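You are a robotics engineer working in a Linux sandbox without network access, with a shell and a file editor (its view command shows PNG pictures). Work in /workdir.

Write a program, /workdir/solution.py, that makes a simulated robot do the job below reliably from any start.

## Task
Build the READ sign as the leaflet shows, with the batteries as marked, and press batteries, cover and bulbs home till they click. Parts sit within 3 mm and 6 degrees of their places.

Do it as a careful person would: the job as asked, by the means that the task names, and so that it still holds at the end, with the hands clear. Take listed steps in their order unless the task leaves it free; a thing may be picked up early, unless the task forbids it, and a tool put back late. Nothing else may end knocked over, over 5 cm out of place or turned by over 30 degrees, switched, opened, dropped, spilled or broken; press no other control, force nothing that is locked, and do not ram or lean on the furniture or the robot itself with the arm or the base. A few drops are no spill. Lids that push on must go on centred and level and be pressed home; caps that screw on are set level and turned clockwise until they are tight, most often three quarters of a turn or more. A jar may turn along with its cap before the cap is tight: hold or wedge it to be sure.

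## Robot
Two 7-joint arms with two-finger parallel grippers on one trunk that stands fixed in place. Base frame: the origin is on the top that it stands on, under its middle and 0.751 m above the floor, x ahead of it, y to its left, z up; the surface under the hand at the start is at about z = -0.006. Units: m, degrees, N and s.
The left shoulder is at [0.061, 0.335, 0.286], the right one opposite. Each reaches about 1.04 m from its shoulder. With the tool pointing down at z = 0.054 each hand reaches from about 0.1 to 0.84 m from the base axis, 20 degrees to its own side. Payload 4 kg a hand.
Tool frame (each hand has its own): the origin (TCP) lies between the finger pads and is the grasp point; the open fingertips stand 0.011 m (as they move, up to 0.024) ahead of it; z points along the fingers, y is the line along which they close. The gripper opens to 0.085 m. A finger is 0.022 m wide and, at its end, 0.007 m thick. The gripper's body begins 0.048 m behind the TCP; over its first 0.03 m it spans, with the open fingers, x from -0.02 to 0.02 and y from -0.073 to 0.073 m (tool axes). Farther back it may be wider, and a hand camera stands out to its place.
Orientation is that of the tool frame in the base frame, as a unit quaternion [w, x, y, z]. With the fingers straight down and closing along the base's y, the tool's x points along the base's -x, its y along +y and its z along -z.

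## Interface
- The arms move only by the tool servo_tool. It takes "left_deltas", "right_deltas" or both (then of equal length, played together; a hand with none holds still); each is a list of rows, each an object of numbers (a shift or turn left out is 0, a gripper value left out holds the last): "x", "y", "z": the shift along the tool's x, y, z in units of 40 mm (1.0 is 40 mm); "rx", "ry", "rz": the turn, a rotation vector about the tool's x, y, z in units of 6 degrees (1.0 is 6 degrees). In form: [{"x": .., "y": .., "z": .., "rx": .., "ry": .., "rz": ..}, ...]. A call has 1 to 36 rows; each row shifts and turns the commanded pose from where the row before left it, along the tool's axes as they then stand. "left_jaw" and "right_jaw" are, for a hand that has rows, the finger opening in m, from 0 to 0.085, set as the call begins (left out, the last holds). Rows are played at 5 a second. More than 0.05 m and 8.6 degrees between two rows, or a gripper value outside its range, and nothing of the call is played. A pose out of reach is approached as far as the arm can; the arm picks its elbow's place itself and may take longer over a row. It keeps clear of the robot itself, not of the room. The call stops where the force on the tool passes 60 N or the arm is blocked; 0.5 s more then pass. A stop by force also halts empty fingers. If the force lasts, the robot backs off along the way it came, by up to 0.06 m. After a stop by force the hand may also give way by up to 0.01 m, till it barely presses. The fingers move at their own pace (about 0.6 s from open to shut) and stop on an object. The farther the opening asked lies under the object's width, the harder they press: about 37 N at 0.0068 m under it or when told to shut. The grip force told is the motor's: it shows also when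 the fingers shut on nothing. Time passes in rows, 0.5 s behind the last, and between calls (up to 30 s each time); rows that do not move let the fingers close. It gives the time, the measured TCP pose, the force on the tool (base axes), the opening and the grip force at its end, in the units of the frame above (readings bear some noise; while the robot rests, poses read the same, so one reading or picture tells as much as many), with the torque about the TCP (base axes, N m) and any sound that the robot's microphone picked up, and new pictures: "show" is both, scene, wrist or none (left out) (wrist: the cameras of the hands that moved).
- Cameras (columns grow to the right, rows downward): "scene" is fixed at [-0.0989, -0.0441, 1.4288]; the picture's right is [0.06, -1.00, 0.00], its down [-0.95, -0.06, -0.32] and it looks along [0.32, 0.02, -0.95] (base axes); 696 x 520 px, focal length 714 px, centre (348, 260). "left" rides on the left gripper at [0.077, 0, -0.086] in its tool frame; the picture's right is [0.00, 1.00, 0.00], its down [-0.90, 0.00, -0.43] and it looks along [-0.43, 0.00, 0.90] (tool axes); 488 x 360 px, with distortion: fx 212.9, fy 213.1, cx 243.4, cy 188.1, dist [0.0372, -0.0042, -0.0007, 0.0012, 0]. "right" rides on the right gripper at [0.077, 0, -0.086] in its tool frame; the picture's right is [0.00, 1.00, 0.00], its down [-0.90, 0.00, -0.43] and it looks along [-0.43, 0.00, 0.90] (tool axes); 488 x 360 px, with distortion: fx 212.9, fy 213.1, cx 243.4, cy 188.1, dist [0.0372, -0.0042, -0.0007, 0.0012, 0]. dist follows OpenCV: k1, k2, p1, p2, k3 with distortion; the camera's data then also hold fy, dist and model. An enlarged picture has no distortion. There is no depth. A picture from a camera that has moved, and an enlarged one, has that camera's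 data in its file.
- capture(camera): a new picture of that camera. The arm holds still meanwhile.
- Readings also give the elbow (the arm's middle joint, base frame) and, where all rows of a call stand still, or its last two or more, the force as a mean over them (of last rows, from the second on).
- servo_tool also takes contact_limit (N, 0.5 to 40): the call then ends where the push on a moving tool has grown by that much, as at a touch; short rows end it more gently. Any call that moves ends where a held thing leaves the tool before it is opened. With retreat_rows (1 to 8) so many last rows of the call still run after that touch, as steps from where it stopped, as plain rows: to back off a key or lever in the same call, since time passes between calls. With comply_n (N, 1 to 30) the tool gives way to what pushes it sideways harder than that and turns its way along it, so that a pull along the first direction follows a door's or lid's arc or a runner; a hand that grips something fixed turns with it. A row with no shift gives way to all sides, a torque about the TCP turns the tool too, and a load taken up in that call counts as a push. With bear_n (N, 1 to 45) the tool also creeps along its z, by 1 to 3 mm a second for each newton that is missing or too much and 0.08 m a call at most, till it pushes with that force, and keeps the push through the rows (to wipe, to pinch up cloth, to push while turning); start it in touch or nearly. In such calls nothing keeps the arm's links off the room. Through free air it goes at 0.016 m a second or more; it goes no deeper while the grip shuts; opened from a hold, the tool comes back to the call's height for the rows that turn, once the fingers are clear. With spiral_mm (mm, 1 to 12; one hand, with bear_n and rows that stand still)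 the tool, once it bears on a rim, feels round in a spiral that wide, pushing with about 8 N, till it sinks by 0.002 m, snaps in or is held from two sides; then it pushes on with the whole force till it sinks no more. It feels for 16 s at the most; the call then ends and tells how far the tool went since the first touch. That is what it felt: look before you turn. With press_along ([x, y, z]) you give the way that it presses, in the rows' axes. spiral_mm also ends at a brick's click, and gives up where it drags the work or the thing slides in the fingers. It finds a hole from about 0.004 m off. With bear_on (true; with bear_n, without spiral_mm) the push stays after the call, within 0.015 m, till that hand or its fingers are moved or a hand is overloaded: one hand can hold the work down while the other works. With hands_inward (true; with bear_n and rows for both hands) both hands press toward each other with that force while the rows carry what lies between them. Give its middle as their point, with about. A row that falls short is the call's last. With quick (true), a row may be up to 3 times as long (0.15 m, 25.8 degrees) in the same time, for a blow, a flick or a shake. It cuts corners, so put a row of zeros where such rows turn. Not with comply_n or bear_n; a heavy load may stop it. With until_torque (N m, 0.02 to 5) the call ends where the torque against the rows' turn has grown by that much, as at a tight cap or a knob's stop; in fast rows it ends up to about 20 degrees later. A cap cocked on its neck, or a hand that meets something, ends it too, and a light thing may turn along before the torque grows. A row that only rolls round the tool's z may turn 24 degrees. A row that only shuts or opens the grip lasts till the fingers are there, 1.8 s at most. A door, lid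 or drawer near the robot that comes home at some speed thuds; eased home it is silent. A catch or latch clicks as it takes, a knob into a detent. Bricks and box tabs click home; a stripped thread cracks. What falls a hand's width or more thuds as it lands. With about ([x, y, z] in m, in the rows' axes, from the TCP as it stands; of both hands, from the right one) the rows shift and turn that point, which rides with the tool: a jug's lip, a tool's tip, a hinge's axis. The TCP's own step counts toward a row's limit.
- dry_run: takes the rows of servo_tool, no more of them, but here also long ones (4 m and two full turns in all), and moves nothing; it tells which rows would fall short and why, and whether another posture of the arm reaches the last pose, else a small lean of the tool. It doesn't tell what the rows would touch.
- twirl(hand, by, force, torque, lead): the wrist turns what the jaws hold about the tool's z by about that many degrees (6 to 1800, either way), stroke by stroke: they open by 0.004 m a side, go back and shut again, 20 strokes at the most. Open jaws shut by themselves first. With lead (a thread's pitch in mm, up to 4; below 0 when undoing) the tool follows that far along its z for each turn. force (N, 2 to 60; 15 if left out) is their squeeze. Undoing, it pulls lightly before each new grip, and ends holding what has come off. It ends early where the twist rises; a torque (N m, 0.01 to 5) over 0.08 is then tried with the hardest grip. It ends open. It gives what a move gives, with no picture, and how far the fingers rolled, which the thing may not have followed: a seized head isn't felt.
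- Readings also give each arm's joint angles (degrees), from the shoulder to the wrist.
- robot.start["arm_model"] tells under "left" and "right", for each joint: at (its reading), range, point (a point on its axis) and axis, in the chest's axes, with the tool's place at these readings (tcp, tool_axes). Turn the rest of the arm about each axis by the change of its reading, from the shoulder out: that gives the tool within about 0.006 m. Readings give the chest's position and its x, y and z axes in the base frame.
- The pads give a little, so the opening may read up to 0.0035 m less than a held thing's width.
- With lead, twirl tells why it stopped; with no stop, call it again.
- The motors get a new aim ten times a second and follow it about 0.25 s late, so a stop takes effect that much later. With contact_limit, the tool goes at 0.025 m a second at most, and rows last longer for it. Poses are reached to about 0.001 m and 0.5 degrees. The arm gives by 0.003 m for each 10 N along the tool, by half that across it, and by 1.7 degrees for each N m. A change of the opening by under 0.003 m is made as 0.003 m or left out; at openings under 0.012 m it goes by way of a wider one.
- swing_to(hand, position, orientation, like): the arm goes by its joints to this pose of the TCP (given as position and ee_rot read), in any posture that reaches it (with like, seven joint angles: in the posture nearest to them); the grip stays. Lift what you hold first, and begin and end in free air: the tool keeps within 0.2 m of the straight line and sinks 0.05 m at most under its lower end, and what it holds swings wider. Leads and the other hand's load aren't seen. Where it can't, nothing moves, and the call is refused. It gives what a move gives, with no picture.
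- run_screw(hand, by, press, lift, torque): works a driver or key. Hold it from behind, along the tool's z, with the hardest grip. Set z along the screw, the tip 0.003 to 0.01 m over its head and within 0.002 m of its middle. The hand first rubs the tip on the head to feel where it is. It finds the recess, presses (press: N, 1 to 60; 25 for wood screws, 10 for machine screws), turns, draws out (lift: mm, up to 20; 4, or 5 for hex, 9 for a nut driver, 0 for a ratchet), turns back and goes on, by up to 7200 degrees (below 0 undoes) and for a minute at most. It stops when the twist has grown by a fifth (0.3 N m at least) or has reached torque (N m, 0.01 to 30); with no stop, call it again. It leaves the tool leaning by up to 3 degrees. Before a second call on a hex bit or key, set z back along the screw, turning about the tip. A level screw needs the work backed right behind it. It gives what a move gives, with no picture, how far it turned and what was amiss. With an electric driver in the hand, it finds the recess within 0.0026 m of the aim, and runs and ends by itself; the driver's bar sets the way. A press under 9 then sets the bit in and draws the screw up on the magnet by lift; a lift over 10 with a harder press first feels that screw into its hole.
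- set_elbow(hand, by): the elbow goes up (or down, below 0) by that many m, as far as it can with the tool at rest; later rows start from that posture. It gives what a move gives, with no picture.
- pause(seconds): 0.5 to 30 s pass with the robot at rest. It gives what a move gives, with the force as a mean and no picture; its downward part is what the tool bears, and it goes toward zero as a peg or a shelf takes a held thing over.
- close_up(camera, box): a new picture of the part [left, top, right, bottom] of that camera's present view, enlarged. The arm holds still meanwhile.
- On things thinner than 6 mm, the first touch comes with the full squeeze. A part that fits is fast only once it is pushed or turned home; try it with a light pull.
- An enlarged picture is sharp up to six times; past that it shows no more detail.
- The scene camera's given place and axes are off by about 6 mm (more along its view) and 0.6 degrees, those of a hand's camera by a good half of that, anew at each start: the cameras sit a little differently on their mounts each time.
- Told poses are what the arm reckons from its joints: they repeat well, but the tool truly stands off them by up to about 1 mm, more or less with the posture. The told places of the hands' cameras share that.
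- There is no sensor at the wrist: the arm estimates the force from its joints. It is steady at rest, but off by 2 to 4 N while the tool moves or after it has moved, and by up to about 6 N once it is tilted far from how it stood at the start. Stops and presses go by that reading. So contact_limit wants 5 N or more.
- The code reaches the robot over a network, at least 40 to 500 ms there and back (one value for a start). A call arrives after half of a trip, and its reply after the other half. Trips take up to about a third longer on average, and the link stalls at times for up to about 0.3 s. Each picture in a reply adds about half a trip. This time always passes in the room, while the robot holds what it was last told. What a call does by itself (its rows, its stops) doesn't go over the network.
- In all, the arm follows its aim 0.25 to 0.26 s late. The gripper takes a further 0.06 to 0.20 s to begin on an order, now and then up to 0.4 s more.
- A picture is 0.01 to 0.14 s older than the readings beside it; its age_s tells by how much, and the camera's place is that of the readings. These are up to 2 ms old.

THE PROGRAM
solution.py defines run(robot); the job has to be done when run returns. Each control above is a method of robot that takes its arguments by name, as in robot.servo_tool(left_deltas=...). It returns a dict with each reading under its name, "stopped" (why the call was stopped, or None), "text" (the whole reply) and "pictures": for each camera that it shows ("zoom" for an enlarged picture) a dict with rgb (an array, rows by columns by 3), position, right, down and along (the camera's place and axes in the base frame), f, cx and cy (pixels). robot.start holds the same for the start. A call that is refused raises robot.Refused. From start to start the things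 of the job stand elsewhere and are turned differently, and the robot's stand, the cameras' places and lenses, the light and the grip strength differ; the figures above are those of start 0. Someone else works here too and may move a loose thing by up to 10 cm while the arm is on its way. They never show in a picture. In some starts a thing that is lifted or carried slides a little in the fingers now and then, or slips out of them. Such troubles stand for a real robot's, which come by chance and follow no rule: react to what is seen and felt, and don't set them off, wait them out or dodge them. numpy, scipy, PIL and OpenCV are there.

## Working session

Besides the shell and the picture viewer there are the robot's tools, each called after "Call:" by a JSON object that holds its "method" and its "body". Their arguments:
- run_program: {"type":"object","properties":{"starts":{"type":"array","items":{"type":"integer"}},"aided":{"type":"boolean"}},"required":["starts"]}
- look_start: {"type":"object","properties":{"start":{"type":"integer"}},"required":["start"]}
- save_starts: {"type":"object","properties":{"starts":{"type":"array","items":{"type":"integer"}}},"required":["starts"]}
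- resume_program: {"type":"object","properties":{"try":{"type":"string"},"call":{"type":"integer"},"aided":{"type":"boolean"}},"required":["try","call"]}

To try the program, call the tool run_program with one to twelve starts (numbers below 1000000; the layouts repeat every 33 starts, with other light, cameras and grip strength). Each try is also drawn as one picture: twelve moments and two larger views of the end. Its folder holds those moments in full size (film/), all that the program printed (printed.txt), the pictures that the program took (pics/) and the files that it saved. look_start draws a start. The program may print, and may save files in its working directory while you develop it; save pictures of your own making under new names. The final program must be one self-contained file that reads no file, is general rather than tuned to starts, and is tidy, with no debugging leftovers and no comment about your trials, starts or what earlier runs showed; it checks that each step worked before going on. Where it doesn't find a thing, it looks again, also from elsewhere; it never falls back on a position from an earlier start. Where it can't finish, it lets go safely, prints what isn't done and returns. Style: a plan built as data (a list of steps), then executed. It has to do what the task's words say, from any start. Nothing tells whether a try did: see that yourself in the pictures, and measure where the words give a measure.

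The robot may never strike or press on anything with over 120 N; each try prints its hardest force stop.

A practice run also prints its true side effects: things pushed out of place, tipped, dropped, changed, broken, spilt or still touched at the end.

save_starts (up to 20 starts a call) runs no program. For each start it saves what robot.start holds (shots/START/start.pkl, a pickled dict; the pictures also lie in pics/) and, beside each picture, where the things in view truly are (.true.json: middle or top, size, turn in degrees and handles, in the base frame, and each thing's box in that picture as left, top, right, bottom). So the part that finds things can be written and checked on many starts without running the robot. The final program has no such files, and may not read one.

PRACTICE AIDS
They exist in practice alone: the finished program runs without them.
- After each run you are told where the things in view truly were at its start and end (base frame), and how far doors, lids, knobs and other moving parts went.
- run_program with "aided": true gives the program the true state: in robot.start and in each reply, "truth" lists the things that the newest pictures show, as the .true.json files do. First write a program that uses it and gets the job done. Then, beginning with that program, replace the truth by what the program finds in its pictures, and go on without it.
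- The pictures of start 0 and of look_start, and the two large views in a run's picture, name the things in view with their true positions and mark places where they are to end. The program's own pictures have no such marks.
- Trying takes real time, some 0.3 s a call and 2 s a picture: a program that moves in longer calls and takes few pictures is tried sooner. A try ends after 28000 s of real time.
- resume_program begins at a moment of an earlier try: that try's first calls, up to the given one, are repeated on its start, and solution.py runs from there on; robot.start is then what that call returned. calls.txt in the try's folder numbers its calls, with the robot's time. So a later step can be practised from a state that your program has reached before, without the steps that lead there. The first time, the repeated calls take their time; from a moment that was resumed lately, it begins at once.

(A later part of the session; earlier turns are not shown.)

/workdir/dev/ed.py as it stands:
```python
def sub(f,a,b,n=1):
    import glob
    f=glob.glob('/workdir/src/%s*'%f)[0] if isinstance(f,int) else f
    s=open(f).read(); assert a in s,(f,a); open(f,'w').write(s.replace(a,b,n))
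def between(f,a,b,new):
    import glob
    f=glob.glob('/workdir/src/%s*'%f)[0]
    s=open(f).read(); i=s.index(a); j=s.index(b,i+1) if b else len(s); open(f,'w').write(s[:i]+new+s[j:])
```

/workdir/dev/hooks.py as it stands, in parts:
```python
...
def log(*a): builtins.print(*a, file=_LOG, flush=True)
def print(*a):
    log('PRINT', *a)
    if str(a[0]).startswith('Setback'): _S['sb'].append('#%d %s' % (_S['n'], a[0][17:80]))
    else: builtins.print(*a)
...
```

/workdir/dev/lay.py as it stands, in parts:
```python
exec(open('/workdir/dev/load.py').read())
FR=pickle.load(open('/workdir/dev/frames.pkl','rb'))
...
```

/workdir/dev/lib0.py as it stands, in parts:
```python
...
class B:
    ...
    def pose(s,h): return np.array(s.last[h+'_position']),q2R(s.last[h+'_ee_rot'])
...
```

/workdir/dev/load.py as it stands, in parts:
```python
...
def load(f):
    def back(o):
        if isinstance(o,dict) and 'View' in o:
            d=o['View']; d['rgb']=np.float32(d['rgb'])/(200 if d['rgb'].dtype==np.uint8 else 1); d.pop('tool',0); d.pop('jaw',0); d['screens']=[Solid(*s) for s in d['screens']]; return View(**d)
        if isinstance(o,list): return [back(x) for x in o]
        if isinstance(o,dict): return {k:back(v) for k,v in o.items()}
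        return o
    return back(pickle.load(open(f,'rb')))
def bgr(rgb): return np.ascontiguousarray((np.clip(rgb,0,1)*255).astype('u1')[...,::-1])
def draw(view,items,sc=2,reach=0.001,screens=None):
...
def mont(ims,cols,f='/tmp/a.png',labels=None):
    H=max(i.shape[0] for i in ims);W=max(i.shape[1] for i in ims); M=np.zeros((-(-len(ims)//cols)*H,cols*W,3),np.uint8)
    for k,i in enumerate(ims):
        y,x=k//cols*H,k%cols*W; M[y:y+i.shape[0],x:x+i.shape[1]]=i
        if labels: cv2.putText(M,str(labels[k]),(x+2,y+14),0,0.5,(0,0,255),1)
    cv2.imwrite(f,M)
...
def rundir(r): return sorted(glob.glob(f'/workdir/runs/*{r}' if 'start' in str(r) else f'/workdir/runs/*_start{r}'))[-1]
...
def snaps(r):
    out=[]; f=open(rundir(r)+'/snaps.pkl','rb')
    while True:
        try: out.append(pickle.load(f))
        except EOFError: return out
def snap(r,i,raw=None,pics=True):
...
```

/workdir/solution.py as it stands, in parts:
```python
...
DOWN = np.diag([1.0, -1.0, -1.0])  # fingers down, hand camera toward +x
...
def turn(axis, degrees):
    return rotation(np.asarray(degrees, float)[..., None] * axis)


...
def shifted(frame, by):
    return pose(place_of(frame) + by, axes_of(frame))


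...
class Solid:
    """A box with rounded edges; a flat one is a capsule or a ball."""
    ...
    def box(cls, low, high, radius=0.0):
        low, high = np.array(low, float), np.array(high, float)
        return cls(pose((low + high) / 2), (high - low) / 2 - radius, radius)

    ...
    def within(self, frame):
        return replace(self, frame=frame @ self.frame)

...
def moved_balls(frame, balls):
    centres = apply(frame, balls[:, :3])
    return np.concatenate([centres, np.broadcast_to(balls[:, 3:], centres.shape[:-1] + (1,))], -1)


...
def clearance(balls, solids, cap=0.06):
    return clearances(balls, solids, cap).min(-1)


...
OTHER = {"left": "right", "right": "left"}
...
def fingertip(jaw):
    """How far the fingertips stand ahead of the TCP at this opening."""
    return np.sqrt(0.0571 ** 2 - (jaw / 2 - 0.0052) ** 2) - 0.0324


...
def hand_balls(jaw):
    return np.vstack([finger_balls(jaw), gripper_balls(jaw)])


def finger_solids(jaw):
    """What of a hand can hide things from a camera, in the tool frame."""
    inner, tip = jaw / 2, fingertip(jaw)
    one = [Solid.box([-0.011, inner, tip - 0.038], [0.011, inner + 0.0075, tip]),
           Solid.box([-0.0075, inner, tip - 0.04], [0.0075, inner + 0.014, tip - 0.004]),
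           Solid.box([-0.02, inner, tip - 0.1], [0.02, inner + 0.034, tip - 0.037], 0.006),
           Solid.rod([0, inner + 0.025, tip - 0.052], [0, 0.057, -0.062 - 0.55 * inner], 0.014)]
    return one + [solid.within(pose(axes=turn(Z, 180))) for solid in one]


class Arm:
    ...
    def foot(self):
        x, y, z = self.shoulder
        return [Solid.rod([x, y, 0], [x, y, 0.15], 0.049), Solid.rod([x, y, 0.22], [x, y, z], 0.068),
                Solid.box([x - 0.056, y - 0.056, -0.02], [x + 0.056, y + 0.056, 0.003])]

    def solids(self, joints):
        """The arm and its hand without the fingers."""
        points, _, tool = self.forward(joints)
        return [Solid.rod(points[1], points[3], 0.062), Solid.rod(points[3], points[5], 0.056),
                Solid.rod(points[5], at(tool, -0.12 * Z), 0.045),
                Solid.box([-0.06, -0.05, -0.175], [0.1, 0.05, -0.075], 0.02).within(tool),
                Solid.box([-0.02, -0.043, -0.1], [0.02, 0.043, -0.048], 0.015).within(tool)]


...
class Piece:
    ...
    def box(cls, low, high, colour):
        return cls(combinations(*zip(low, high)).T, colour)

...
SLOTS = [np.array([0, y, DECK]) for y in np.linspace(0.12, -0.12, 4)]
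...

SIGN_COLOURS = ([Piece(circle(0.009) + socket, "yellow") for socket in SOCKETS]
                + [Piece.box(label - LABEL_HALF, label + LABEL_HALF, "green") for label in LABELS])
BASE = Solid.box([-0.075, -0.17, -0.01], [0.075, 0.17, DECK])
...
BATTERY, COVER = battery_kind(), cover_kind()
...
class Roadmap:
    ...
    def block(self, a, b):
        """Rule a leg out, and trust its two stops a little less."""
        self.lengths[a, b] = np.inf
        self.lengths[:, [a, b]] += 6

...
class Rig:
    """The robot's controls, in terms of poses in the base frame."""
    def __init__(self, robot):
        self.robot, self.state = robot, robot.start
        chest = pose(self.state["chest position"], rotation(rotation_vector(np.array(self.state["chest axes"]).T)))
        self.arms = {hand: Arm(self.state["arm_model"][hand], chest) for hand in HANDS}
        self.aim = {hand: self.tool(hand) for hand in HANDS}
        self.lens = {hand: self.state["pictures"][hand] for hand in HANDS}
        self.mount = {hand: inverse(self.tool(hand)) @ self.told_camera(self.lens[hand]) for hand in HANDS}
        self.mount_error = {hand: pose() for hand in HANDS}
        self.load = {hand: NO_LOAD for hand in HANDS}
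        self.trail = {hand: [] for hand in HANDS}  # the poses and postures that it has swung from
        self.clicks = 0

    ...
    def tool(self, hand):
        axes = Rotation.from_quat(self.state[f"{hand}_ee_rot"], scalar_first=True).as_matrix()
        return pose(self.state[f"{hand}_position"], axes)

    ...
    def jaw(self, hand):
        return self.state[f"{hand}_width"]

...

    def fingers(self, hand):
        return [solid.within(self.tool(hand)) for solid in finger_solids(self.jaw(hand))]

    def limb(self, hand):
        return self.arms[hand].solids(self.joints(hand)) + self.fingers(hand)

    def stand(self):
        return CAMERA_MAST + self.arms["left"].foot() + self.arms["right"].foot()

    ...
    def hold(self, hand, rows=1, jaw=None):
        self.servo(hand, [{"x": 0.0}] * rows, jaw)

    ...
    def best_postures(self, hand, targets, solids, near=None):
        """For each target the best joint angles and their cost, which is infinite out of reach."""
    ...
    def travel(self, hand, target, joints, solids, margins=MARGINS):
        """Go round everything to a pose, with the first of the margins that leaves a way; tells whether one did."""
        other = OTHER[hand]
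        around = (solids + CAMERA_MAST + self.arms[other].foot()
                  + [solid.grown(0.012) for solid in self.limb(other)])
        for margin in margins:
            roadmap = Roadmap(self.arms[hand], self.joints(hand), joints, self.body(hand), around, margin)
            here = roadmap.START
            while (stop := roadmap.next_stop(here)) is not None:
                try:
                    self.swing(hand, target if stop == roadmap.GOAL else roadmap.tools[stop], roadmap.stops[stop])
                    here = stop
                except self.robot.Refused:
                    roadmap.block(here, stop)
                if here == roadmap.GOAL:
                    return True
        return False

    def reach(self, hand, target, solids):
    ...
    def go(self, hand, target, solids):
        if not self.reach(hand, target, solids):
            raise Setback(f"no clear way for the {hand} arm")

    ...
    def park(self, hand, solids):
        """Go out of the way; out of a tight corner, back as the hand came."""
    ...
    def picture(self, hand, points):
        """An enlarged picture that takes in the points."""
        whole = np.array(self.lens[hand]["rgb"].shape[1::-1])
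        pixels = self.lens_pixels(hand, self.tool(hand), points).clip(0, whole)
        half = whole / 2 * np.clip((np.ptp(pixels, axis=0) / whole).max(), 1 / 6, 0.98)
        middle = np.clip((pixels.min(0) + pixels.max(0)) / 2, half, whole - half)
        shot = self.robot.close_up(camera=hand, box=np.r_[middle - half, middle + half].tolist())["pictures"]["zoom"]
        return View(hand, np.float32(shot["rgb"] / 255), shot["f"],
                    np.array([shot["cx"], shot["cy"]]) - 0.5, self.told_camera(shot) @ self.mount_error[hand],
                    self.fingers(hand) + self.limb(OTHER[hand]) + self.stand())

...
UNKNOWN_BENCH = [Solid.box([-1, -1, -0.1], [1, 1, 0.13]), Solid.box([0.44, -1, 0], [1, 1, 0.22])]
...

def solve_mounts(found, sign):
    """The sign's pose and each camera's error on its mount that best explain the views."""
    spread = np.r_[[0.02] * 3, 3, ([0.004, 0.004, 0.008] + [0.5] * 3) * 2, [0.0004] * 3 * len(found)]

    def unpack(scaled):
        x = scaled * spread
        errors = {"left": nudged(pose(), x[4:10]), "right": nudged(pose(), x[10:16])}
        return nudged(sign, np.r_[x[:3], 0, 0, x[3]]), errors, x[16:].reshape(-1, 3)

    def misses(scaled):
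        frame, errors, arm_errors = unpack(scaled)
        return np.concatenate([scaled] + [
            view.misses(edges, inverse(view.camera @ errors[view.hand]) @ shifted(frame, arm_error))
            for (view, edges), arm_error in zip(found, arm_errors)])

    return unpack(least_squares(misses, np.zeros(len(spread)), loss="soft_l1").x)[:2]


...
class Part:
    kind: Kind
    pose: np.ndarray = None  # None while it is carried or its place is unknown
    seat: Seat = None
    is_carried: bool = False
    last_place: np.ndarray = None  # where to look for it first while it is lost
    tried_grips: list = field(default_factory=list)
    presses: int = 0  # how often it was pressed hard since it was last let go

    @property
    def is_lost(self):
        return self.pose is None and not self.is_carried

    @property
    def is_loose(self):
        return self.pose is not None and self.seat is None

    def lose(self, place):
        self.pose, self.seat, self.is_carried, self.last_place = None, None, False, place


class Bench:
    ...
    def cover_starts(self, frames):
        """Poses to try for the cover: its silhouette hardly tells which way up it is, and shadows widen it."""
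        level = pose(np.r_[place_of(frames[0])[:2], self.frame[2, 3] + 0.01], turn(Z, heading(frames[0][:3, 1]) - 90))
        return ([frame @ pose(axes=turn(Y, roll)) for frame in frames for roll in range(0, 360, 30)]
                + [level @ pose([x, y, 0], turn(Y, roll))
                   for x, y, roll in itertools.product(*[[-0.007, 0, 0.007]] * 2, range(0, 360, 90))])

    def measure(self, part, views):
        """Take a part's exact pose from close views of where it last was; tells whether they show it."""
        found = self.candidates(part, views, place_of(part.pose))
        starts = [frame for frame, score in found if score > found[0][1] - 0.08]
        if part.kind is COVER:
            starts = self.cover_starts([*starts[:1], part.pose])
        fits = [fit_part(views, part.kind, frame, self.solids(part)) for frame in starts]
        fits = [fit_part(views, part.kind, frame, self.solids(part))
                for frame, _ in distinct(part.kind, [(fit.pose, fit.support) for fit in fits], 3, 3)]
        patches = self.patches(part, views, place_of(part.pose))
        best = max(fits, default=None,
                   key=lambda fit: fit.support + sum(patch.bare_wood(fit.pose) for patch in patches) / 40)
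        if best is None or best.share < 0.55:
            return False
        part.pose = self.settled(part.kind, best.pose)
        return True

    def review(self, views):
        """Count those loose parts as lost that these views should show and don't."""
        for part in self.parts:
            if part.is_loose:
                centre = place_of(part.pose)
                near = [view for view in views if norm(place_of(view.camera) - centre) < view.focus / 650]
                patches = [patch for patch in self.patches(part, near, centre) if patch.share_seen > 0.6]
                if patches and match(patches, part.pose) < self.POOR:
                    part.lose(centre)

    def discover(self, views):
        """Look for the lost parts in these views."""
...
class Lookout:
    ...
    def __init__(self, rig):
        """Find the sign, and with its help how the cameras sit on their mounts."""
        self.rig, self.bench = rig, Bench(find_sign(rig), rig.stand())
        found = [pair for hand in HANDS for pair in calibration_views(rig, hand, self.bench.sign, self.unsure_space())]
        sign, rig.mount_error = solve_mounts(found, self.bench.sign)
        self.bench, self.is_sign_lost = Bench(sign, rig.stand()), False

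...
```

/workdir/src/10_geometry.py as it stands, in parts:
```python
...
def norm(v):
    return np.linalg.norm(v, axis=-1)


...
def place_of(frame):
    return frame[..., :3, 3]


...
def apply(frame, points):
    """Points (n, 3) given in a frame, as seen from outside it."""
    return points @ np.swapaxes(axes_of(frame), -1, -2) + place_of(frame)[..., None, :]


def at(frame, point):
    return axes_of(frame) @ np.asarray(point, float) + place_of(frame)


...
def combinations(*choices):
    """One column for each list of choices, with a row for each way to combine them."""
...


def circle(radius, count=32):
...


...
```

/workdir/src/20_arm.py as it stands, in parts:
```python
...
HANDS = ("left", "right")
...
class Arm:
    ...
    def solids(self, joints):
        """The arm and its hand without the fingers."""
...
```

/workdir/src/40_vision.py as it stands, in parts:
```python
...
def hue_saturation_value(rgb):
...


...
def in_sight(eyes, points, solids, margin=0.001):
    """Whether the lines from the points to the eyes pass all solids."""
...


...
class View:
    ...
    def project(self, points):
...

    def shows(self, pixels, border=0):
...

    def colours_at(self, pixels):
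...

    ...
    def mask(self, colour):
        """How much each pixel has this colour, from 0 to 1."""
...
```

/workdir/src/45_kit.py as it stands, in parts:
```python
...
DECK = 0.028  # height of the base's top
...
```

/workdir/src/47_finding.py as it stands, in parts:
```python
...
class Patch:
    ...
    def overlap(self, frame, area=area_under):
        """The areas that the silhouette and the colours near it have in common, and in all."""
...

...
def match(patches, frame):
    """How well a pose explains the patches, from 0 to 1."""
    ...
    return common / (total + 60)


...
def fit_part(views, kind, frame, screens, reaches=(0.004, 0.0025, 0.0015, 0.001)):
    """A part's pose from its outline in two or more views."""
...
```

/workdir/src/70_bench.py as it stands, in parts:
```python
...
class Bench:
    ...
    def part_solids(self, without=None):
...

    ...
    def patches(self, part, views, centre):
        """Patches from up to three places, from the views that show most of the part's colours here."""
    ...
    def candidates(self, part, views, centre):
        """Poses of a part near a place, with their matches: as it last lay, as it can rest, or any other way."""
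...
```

```bash
cd /workdir && for s in 38 50; do echo == $s; dev/lg $s | grep -n "" | awk '/REFUSED/{c++} c>=3&&!d{d=NR} {L[NR]=$0} END{for(i=d-14;i<d+16;i++)print L[i]}' | cut -c1-150; dev/lg $s | grep -n REFUSED | cut -d: -f1 | awk 'NR==1{a=$1} NR>1&&$1-p>8{print a"-"p; a=$1} {p=$1} END{print a"-"p}' | tr '\n' ' '; done; grep -c REFUSED runs/01[78]*/log.txt | sed 's/runs.//;s/.log.txt//' | tr '\n' ' '
```

```text
== 38
583: #617 servo l t1260 [211.7 306.1 46.8] F[-2.1, -2.8, 3.1] w31.6 
584: #618 servo l t1262 [211.8 306.4 31.9] F[-2.7, -1.7, 3.3] w31.6 
585: #619 servo l t1263 [211.8 306.3 32. ] F[-2.8, -1.6, 3.4] w22.9 {'left_jaw': 0.0} 
586: #620 servo l t1264 [212.8 306.5 47.6] F[-3.2, -1.5, 1.4] w22.9 
587: #621 servo l t1267 [210.7 268.3 79.2] F[-2.1, 1.1, 1.5] w22.9 
588: insert <left lean 50/24 w24+8 tip[-1.1 -0. -6. ] c7.8>
589: goal_for S120 <left lean 50/24 w24+8 tip[-1.1 -0. -6. ] c7.8> . . 0.0028 -> . 0s
590: #622 swing l t1272 [182.5 19.9 172.2] [ 72 32 -18 100 25 78 74] w22.9 
591: #623 swing l t1274 [246.7 -63.2 102.9] [ 79 37 -1 100 29 55 47] w22.9 
592: #624 servo l t1276 [246.9 -62.9 83.8] F[-3.5, -0.4, 4.9] w22.9 
593: #625 swing r t1280 [348.3 -61.4 232.2] [ 32 38 -2 75 -10 97 25] w0.0 
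594: REFUSED swing_to right it found no way there; nothing moved
595: REFUSED swing_to right it found no way there; nothing moved
596: #628 swing r t1282 [309.8 -19.4 188.1] [ 45 51 -16 65 10 107 23] w0.0 
597: REFUSED swing_to right it found no way there; nothing moved
598: #629 swing r t1283 [308.2 -23.7 186.7] [ 44 51 -16 66 10 106 23] w0.0 
599: REFUSED swing_to right it found no way there; nothing moved
600: REFUSED swing_to right it found no way there; nothing moved
601: #630 swing r t1284 [297.4 -6.3 208.2] [ 49 52 -21 61 17 113 22] w0.0 
602: REFUSED swing_to right it found no way there; nothing moved
603: REFUSED swing_to right it found no way there; nothing moved
604: #631 swing r t1285 [310.3 -19.3 223.1] [ 44 49 -17 63 10 111 23] w0.0 
605: REFUSED swing_to right it found no way there; nothing moved
606: #632 swing r t1287 [322.5 -33.5 203.2] [ 40 47 -12 67 4 104 23] w0.0 
607: REFUSED swing_to right it found no way there; nothing moved
608: #633 swing r t1288 [319. -38.5 201.3] [ 40 46 -13 69 4 103 23] w0.0 
609: REFUSED swing_to right it found no way there; nothing moved
610: REFUSED swing_to right it found no way there; nothing moved
611: #634 swing r t1289 [393.1 -33.5 202.1] [ 38 54 -11 52 7 112 29] w0.0 
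612: REFUSED swing_to right it found no way there; nothing moved
594-1404 1530-1530 == 50
166: #195 servo r t430 [ 473. -103. 45.2] F[1.9, 0.7, 1.3] w47.5 
167: #196 servo r t432 [ 473. -102.2 30.9] F[1.3, 0.3, 1.2] w47.5 
168: #197 servo r t433 [ 473. -102.7 30.9] F[1.3, 0.0, 1.6] w28.8 {'right_jaw': 0.0} 
169: #198 servo r t435 [ 473.1 -102.3 45.8] F[1.3, 1.2, -1.3] w28.8 
170: #199 servo r t437 [457.9 -66.7 77.9] F[1.8, -0.6, -0.3] w28.8 
171: insert <right lean 50/50 w29+19 tip[-0. 37. 1.8] c20.3>
172: goal_for S30 <right lean 50/50 w29+19 tip[-0. 37. 1.8] c20.3> . . 0.0024 -> . 0s
173: #200 servo r t439 [452. -53.3 91.2] F[1.9, 0.0, -0.8] w28.8 
174: #201 swing r t441 [334. -1.3 101. ] [ 74 62 21 65 8 97 -146] w28.8 
175: #202 servo r t443 [333.9 -2. 80.4] F[0.4, 1.3, 1.1] w28.8 
176: #203 swing l t447 [413.8 98.3 360.7] [ 5 16 -31 80 1 83 44] w19.7 
177: REFUSED swing_to left it found no way there; nothing moved
178: REFUSED swing_to left it found no way there; nothing moved
179: #204 swing l t450 [315.6 -66. 262.2] [ 45 50 -20 47 4 113 -1] w19.7 
180: REFUSED swing_to left it found no way there; nothing moved
181: #205 swing l t452 [316.2 -65.9 222.1] [ 45 51 -20 52 5 107 0] w19.7 
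182: REFUSED swing_to left it found no way there; nothing moved
183: #206 swing l t453 [316.2 -65.7 187.4] [ 43 53 -22 55 6 103 -1] w19.7 
184: REFUSED swing_to left it found no way there; nothing moved
185: REFUSED swing_to left it found no way there; nothing moved
186: #207 swing l t454 [250.4 -66. 187.6] [ 46 48 -23 66 4 96 -6] w19.7 
187: REFUSED swing_to left it found no way there; nothing moved
188: #208 swing l t456 [251.2 -66.4 223.3] [ 46 46 -23 63 3 101 -7] w19.7 
189: REFUSED swing_to left it found no way there; nothing moved
190: REFUSED swing_to left it found no way there; nothing moved
191: #209 swing l t457 [250.6 -65.9 263.2] [ 47 44 -24 59 2 106 -7] w19.7 
192: REFUSED swing_to left it found no way there; nothing moved
193: REFUSED swing_to left it found no way there; nothing moved
194: #210 swing l t460 [483.2 -56.6 293.4] [53 41 -6 54 30 92 8] w19.7 
195: REFUSED swing_to left it found no way there; nothing moved
177-737 746-1317 1333-1924 017_start33:3 017_start39:4 017_start41:6 017_start45:3 017_start47:0 017_start49:3 017_start52:6 017_start57:25 017_start58:3 017_start63:1 018_start34:1 018_start35:2 018_start37:1 018_start38:427 018_start42:0 018_start43:1 018_start44:1 018_start46:2 018_start47:1 018_start48:2 018_start50:929 018_start51:1 
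```

```bash
cd /workdir && dev/lg 48 | grep "measure\|discover\|review.*None <" | tail -32 | head -14 | cut -c1-170;  dev/lg 43 | grep "measure\|discover\|review.*None <\|PRINT" | grep -A22 "letter E" | head -30 | cut -c1-170
```

```text
 measure S133 <yellow bulb [164.2 209.1 6. ] z[75 92]> . -> True 1s
 review S134 . -> None <purple bulb None> 0s
 discover S136 . -> None <purple bulb [399.2 246.4 12.2] z[ 71 -75]> 1s
 measure S138 <yellow bulb [164.2 209. 6. ] z[75 92]> . -> True 1s
 review S139 . -> None <purple bulb None> 0s
 discover S141 . -> None <purple bulb [399.2 246.7 11.9] z[ 80 -77]> 1s
 measure S143 <yellow bulb [164.2 209. 6. ] z[75 92]> . -> True 1s
 review S144 . -> None <purple bulb None> 0s
 discover S146 . -> None <purple bulb [399.3 246.7 11.9] z[ 75 -77]> 1s
 measure S148 <yellow bulb [164.3 209.1 6. ] z[75 92]> . -> True 1s
 review S149 . -> None <purple bulb None> 0s
 discover S151 . -> None <purple bulb [399.1 246.8 11.8] z[ 77 -76]> 1s
 measure S153 <yellow bulb [164.2 209. 6. ] z[75 92]> . -> True 1s
 review S154 . -> None <purple bulb None> 0s
 discover S1 . -> None <cover [ 467.4 -268.9 16. ] z[ 1 144]> <letter R [ 285.5 -443.8 48.9] z[ 89 180]> <letter D [ 285. -343.6 47.3] z[ 89 179]> <letter E [ 392.5 -445.
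 measure S3 <battery [412.6 -54.8 8.1] z[89 85]> . -> True 1s
 measure S11 <battery [398.1 98.9 7.4] z[ 89 167]> . -> True 1s
 measure S19 <letter A [ 390.3 -345.2 49.2] z[ 89 179]> . -> True 1s
 measure S20 <cover [ 474.7 -269.4 10.9] z[ 0 129]> . -> True 8s
PRINT Setback with the cover: the cover is no longer where it was
 measure S24 <cover [ 474.7 -269.3 10.5] z[ 0 -2]> . -> True 7s
 measure S32 <cover [356.6 -99.4 39.7] z[ 0 -3]> . -> True 7s
 measure S36 <letter R [ 284.7 -443.7 47.5] z[ 90 179]> . -> True 1s
 measure S44 <letter R [307.5 20.6 62.9] z[ 89 179]> . -> True 1s
 measure S47 <letter E [ 392.5 -445.5 46. ] z[ 93 178]> . -> False 9s
PRINT Setback with the letter E: the letter E or something near it has moved
 discover S50 . -> None <letter E [ 390.4 -444.4 46.7] z[ 91 180]> 16s
 measure S52 <letter E [ 390.4 -444.4 46.7] z[ 91 180]> . -> False 8s
PRINT Setback with the letter E: the letter E or something near it has moved
 discover S55 . -> None 8s
 discover S57 . -> None <letter E [ 392.6 -444.3 42.6] z[ 92 -179]> 18s
 measure S59 <letter E [ 392.6 -444.3 42.6] z[ 92 -179]> . -> False 8s
PRINT Setback with the letter E: the letter E or something near it has moved
 discover S62 . -> None <letter E [ 389.3 -445. 46.6] z[ 89 180]> 8s
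 measure S64 <letter E [ 389.9 -444.7 47.9] z[ 90 179]> . -> True 8s
 measure S72 <letter E [307.1 -59.2 63.6] z[ 89 179]> . -> False 8s
PRINT Setback with the letter E: the letter E or something near it has moved
 discover S75 . -> None 14s
 discover S77 . -> None <letter E [308.7 -62. 63.7] z[ 92 179]> 35s
 measure S79 <letter E [308.7 -62. 63.7] z[ 92 179]> . -> False 7s
PRINT Setback with the letter E: the letter E or something near it has moved
 discover S82 . -> None 15s
 discover S84 . -> None <letter E [309.1 -61.5 60.1] z[ 93 -179]> 24s
 measure S86 <letter E [307.5 -59.2 64. ] z[ 89 179]> . -> True 9s
```

```bash
cd /workdir && cat > /tmp/t.py <<'E'
exec(open('dev/load.py').read())
ims=[]
name,b,a=snap(48,139); views=a[0]
p=min([p for p in b.parts if p.kind.name=='purple bulb'],key=lambda p:p.pose[1,3]); c=place_of(p.pose); print(c)
near = [view for view in views if norm(place_of(view.camera) - c) < view.focus / 650]
for pa in b.patches(p,near,c): print(views.index(pa.view),pa.share_seen,pa.overlap(p.pose))
ims+=[draw(v,[(p.kind.pieces,p.pose)],1,0) for v in views]
for i in (47,72):
    name,b,a=snap(43,i); p,views=a
    print([round(float(s),2) for f,s in b.candidates(p,views,place_of(p.pose))],match(b.patches(p,views,place_of(p.pose)),p.pose)); f=fit_part(views,p.kind,p.pose,b.solids(p)); print(f.hits,f.wanted)
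    ims+=[draw(v,[(p.kind.pieces,f.pose)],1,0.001) for v in views]
ims+=[bgr(v.mask('yellow')[...,None].repeat(3,2)) for v in views]
mont(ims,3)
E
python3 /tmp/t.py
```

```text
[0.4  0.25 0.01]
0 0.7414383561643836 [   0.78 2272.  ]
[] 0.48006194575017147
[55 22 67] [70 73 71]
[] 0.4676973070170693
[38 29 66] [54 69 69]
```

View /tmp/a.png

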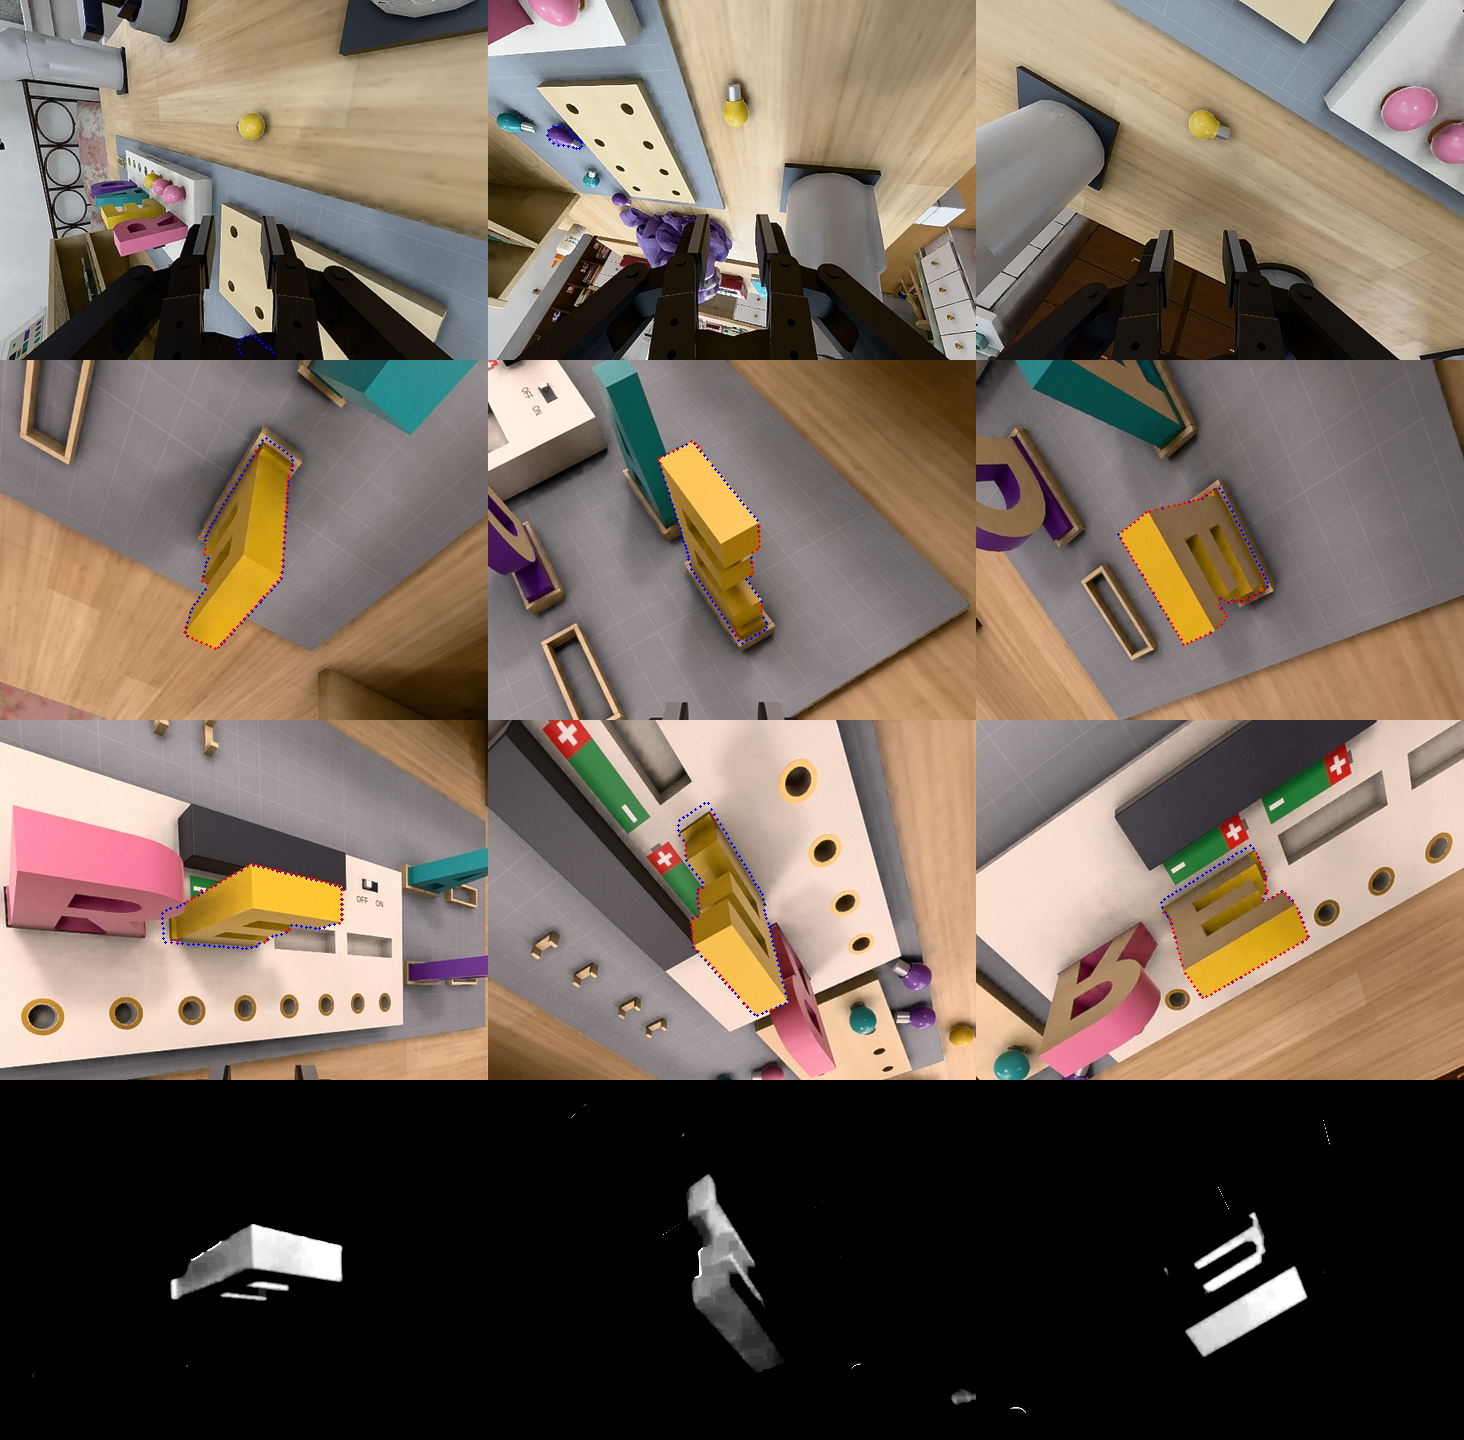

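```bash
cd /workdir && cat > /tmp/t.py <<'E'
exec(open('dev/load.py').read())
W=combinations([-0.028,-0.068],np.linspace(-.15,.15,16),[DECK]).T
for r in (43,48,34,35,37,38,42,44,46,50,51,47,33,39,41,45,49,52,57,58,63):
    L=open(rundir(r)+'/log.txt').read(); S=snaps(r); C={'left':[],'right':[]}; Yl={'left':[],'right':[]}
    for i in [1]+[int(i) for i in re.findall(r'track_sign S(\d+)',L)[:5]]:
        name,b,a=snap(r,i,S[i])
        for v in a[0]:
            P=apply(b.sign,W); px=v.project(P); ok=v.shows(px,3)&in_sight(place_of(v.camera),P,v.screens+b.part_solids())
            if ok.sum()>10: C[v.hand].append(np.median(v.colours_at(px[None,ok])[0],0))
    for i in re.findall(r'measure S(\d+) <(?:letter E|yellow bulb)',L)[:5]:
        name,b,a=snap(r,int(i),S[int(i)]); p=a[0]
        for v in a[1]:
            px=v.project(at(p.pose,[0,.047,0] if 'E' in p.kind.name else [0,0,0])+circle(.004,8)); Yl[v.hand].append(np.median(v.colours_at(px[None])[0],0))
    for h in HANDS:
        c=np.array(C[h]); n=c/c[:,1:2]; m=np.median(n,0)
        y=np.array(Yl[h])[None]
        print(r,h[0],len(c),'val %.2f-%.2f'%(c.max(1).min(),c.max()),'r %.3f±%.3f b %.3f±%.3f'%(m[0],n[:,0].std(),m[2],n[:,2].std()),*([np.int32(np.percentile(hue_saturation_value(y)[0],[20,80])),np.int32(np.percentile(hue_saturation_value(y/m)[0],[20,80]))] if y.size else []),end=' | ')
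    print()
E
python3 /tmp/t.py
```

```text
43 l 4 val 0.91-0.98 r 1.009±0.002 b 0.956±0.001 | 43 r 15 val 0.95-1.00 r 1.107±0.017 b 0.932±0.004 [38 42] [45 48] | 
48 l 4 val 0.80-0.89 r 0.976±0.002 b 0.992±0.003 [48 49] [46 48] | 48 r 13 val 0.85-0.98 r 1.027±0.004 b 0.958±0.005 [44 46] [46 47] | 
34 l 12 val 0.74-0.88 r 1.011±0.002 b 0.953±0.003 [47 47] [47 48] | 34 r 10 val 0.75-0.90 r 1.013±0.006 b 0.946±0.004 [45 47] [46 48] | 
35 l 4 val 0.90-0.98 r 1.019±0.002 b 0.961±0.004 [46 47] [47 48] | 35 r 11 val 0.82-0.93 r 1.004±0.002 b 0.945±0.007 [46 48] [46 48] | 
37 l 3 val 0.85-0.90 r 1.016±0.001 b 0.965±0.004 [46 47] [47 48] | 37 r 11 val 0.86-0.97 r 1.012±0.002 b 0.965±0.006 [44 47] [45 48] | 
38 l 6 val 0.75-0.92 r 0.991±0.002 b 0.974±0.003 [48 49] [47 48] | 38 r 9 val 0.93-1.00 r 1.000±0.004 b 1.000±0.007 [47 48] [47 48] | 
42 l 11 val 0.83-0.92 r 0.991±0.004 b 0.983±0.004 [47 49] [47 48] | 42 r 8 val 0.88-0.96 r 0.987±0.002 b 0.966±0.003 [47 48] [46 47] | 
44 l 6 val 0.92-1.00 r 1.012±0.007 b 0.949±0.007 [46 47] [47 47] | 44 r 11 val 0.81-0.94 r 0.996±0.004 b 0.976±0.003 [46 48] [46 48] | 
46 l 8 val 0.95-1.00 r 0.998±0.002 b 0.987±0.006 [48 49] [48 49] | 46 r 9 val 0.86-1.00 r 0.976±0.008 b 0.974±0.009 [48 49] [45 48] | 
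50 l 6 val 0.83-1.00 r 0.978±0.003 b 0.984±0.005 [49 50] [47 48] | 50 r 11 val 0.88-0.99 r 0.985±0.005 b 0.963±0.007 [48 49] [47 48] | 
51 l 7 val 0.84-0.98 r 0.992±0.005 b 0.969±0.007 [47 49] [47 48] | 51 r 8 val 0.87-1.00 r 1.025±0.006 b 0.948±0.004 [45 47] [46 48] | 
47 l 10 val 0.91-1.00 r 1.080±0.022 b 0.912±0.003 [36 44] [40 48] | 47 r 9 val 0.86-0.94 r 0.991±0.004 b 0.969±0.007 [47 49] [46 48] | 
33 l 4 val 0.95-0.97 r 0.996±0.001 b 0.931±0.005 [47 49] [47 48] | 33 r 12 val 0.83-1.00 r 0.989±0.004 b 0.951±0.010 [47 48] [46 47] | 
39 l 6 val 0.89-1.00 r 0.981±0.003 b 0.950±0.006 [49 50] [47 48] | 39 r 12 val 0.83-0.97 r 1.038±0.005 b 0.940±0.006 [44 46] [46 48] | 
41 l 7 val 0.85-1.00 r 0.991±0.004 b 0.984±0.005 [48 49] [47 48] | 41 r 8 val 0.88-0.96 r 1.010±0.003 b 0.974±0.004 [45 47] [45 48] | 
45 l 6 val 0.88-1.00 r 0.977±0.006 b 0.981±0.008 [49 50] [47 48] | 45 r 9 val 0.87-1.00 r 1.007±0.003 b 0.946±0.004 [46 47] [46 47] | 
49 l 7 val 0.88-0.99 r 1.020±0.002 b 0.955±0.003 [46 47] [47 48] | 49 r 11 val 0.79-0.89 r 1.017±0.004 b 0.947±0.006 [45 47] [46 48] | 
52 l 4 val 0.90-0.93 r 1.006±0.004 b 0.968±0.003 [47 47] [47 48] | 52 r 14 val 0.80-0.99 r 1.015±0.007 b 0.947±0.003 [45 47] [46 47] | 
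57 l 2 val 0.90-0.95 r 0.996±0.001 b 0.971±0.003 [47 48] [47 48] | 57 r 15 val 0.86-1.00 r 0.998±0.003 b 0.976±0.009 [47 49] [47 49] | 
58 l 4 val 0.81-0.90 r 1.021±0.003 b 0.954±0.003 [46 47] [47 48] | 58 r 13 val 0.90-1.00 r 0.999±0.003 b 0.969±0.011 [46 48] [46 48] | 
63 l 11 val 0.85-1.00 r 0.989±0.004 b 0.972±0.006 [48 49] [47 48] | 63 r 4 val 0.88-0.93 r 1.010±0.001 b 0.946±0.002 [46 47] [46 48] | 
```

```bash
cd /workdir && cat > /tmp/e.py <<'E'
exec(open('dev/ed.py').read())
# white balance
sub(50,'''        self.load = {hand''','''        self.tint = {hand: np.ones(3) for hand in HANDS}
        self.load = {hand''')
sub(50,'''np.float32(shot["rgb"] / 255), shot["f"],''','''np.float32(shot["rgb"] / 255 / self.tint[hand]), shot["f"],''')
sub(50,'''self.fingers(hand) + self.limb(OTHER[hand]) + self.stand())''','''self.gripper(hand) + self.limb(OTHER[hand]) + self.stand())''')
sub(50,'''    def fingers(self, hand):
        return [solid.within(self.tool(hand)) for solid in finger_solids(self.jaw(hand))]''','''    def gripper(self, hand):
        return [solid.within(self.tool(hand)) for solid in gripper_solids(self.jaw(hand))]''')
sub(50,'''+ self.fingers(hand)''','''+ self.gripper(hand)''')
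sub(20,'''def finger_solids(jaw):
    """What of a hand can hide things from a camera, in the tool frame."""''','''def gripper_solids(jaw):
    """What of a hand can hide things from its own camera, in the tool frame."""''')
sub(20,'''    return one + [solid.within(pose(axes=turn(Z, 180))) for solid in one]''','''    palm = Solid.box([-0.02, -0.043, -0.1], [0.02, 0.043, -0.048], 0.008)
    return [palm] + one + [solid.within(pose(axes=turn(Z, 180))) for solid in one]''')
sub(20,'''"""The arm and its hand without the fingers."""''','''"""The arm up to its gripper."""''')
sub(20,''', 0.02).within(tool),
                Solid.box([-0.02, -0.043, -0.1], [0.02, 0.043, -0.048], 0.015).within(tool)]''',''', 0.02).within(tool)]''')
sub(45,'''
SIGN_COLOURS''','''DECK_WHITE = np.array([1, 1, 0.965])
WHITE_SPOTS = np.vstack([combinations([-0.068, -0.028], np.linspace(-0.15, 0.15, 16), [DECK]).T, *SLOTS])

SIGN_COLOURS''')
sub(60,'''def solve_mounts''','''def tint_of(views, sign):
    """A camera's colour cast, by the white top of the sign."""
    colours = np.vstack([view.colours_at(view.project(apply(sign, WHITE_SPOTS))[None])[0] for view in views])
    brightest = colours.max(1)
    colours = colours[brightest <= max(0.97, np.percentile(brightest, 8))]
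    return np.median(colours / colours[:, 1:2].clip(0.01), 0) / DECK_WHITE


def solve_mounts''')
sub(75,'''and with its help how the cameras sit on their mounts."""''','''and with its help how the cameras sit on their mounts and see colours."""''')
sub(75,'''        self.bench, self.is_sign_lost = Bench''','''        rig.tint = {hand: tint_of([view for view, _ in found if view.hand == hand], sign) for hand in HANDS}
        self.bench, self.is_sign_lost = Bench''')
# refusals
sub(50,'''        for margin in margins:
            roadmap''','''        refusals = 0
        for margin in margins:
            roadmap''')
sub(50,'''                    roadmap.block(here, stop)
                if here == roadmap.GOAL:
                    return True
''','''                    roadmap.block(here, stop)
                    refusals += 1
                if here == roadmap.GOAL or refusals == 5:
                    return here == roadmap.GOAL
''')
# review alarms
sub(70,'''    presses: int = 0''','''    alarms: int = 0  # how often it seemed to be gone
    presses: int = 0''')
sub(70,'''            if part.is_loose:
                centre''','''            if part.is_loose and part.alarms < 3:
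                centre''')
sub(70,'''                    part.lose(centre)
''','''                    part.lose(centre)
                    part.alarms += 1
''')
sub(70,'''        starts = [frame for frame, score in found if score > found[0][1] - 0.08]
        if part.kind is COVER:
            starts = self.cover_starts([*starts[:1], part.pose])''','''        starts = [frame for frame, score in found if score > found[0][1] - 0.08] + [part.pose]
        if part.kind is COVER:
            starts = self.cover_starts([starts[0], part.pose])''')
E
python3 /tmp/e.py
cat > /tmp/probe.py <<'E'

def run(robot):
    import pickle
    rig=Rig(robot); rng=np.random.default_rng(0); out=[]
    hand='left'; arm=rig.arms[hand]; floor=[Solid.box([-1,-1,-.1],[1,1,.03]),Solid.box([.2,-1,-.1],[1,.15,.13])]
    rig.park('right',UNKNOWN_BENCH)
    n=0
    for k in range(4000):
        a=rng.uniform(-70,30); out_=turn(Z,a)@X; lean=rng.uniform(20,70); roll=rng.choice([0,0,0,180,rng.uniform(-40,40),rng.uniform(0,360)])
        R=turn(Z,a+rng.uniform(-30,30))@turn(Y,lean)@DOWN@turn(Z,roll); jaw=rng.choice([0,.036,.06])
        tip=np.r_[arm.shoulder[:2],0.004]+0.056/np.abs(out_).max()*out_
        goal=pose(tip,R)@pose(-fingertip(jaw)*Z); way=0.05*out_+0.05*Z; start=shifted(goal,way)
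        if clearance(moved_balls(start,hand_balls(jaw)),rig.stand()+floor)<0.012: continue
        if np.isinf(rig.best_postures(hand,np.array([start,goal]),[])[1]).any(): continue
        rig.hold(hand,3,jaw=jaw)
        try: rig.go(hand,start,floor)
        except Setback as e: continue
        sh=-way@R/0.04/35
        r=robot.dry_run(left_deltas=[dict(zip('xyz',sh.tolist()))]*35)
        out.append((rig.tool(hand),way,jaw,r['text'])); n+=1
        if n==24: break
    pickle.dump((out,[(s.frame,s.half,s.radius) for s in arm.foot()]),open('probe.pkl','wb'))
E
cat src/*.py /tmp/probe.py > solution.py
```

```text
(no output)
```

Call:
{"method": "run_program", "body": {"starts": [46], "aided": true}}

```text
start 46: the program ran to its end; ended at 207 s after 90 calls; force stops 0; side effects: none; picture: runs/019_start46/film.png
truly, at the start (base frame, m): teal letter middle [0.336, -0.334, 0.046], turned -96.0 degrees; yellow letter middle [0.325, -0.434, 0.046], turned -96.0 degrees; purple letter middle [0.232, -0.323, 0.046], turned -96.0 degrees; pink letter middle [0.221, -0.423, 0.046], turned -96.0 degrees; rechargeable battery middle [0.441, 0.096, 0.006], turned -9.0 degrees; rechargeable battery middle [0.422, -0.3, 0.006], turned 177.0 degrees; battery cover middle [0.439, -0.141, 0.009], turned -160.0 degrees; pink bulb middle [0.411, 0.212, 0.009], turned -147.0 degrees; pink bulb middle [0.139, 0.075, 0.001], turned 31.0 degrees; yellow bulb middle [0.239, 0.297, 0.009], turned 71.0 degrees; yellow bulb middle [0.444, 0.294, 0.009], turned -15.0 degrees; teal bulb middle [0.21, 0.175, 0.008], turned 139.0 degrees; teal bulb middle [0.484, 0.156, 0.009], turned -81.0 degrees; purple bulb middle [0.397, 0.338, 0.008], turned 97.0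 degrees; purple bulb middle [0.415, 0.14, 0.009], turned 172.0 degrees; wing nut middle [0.549, -0.071, 0.133], turned -96.0 degrees
truly, at the end (base frame, m): teal letter middle [0.336, -0.334, 0.046], turned -96.0 degrees; yellow letter middle [0.325, -0.434, 0.046], turned -96.0 degrees; purple letter middle [0.232, -0.323, 0.046], turned -96.0 degrees; pink letter middle [0.221, -0.423, 0.046], turned -96.0 degrees; rechargeable battery middle [0.441, 0.096, 0.006], turned -9.0 degrees; rechargeable battery middle [0.422, -0.3, 0.006], turned 177.0 degrees; battery cover middle [0.439, -0.141, 0.009], turned -160.0 degrees; pink bulb middle [0.411, 0.212, 0.009], turned -147.0 degrees; pink bulb middle [0.139, 0.075, 0.001], turned 31.0 degrees; yellow bulb middle [0.239, 0.297, 0.009], turned 71.0 degrees; yellow bulb middle [0.444, 0.294, 0.009], turned -15.0 degrees; teal bulb middle [0.21, 0.175, 0.008], turned 139.0 degrees; teal bulb middle [0.484, 0.156, 0.009], turned -81.0 degrees; purple bulb middle [0.397, 0.338, 0.008], turned 97.0 degrees; purple bulb middle [0.415, 0.14, 0.009], turned 172.0 degrees; purple t-shirt middle [0.352, 0.477, 0.031], its own corners (two of the hem, then the upper outer ends) [[0.35, 0.382, -0.006], [0.334, 0.49, -0.007], [0.474, 0.387, 0.004], [0.286, 0.413, -0.008]], the middle of its top edge [0.395, 0.584, -0.004], 12% lying open
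```

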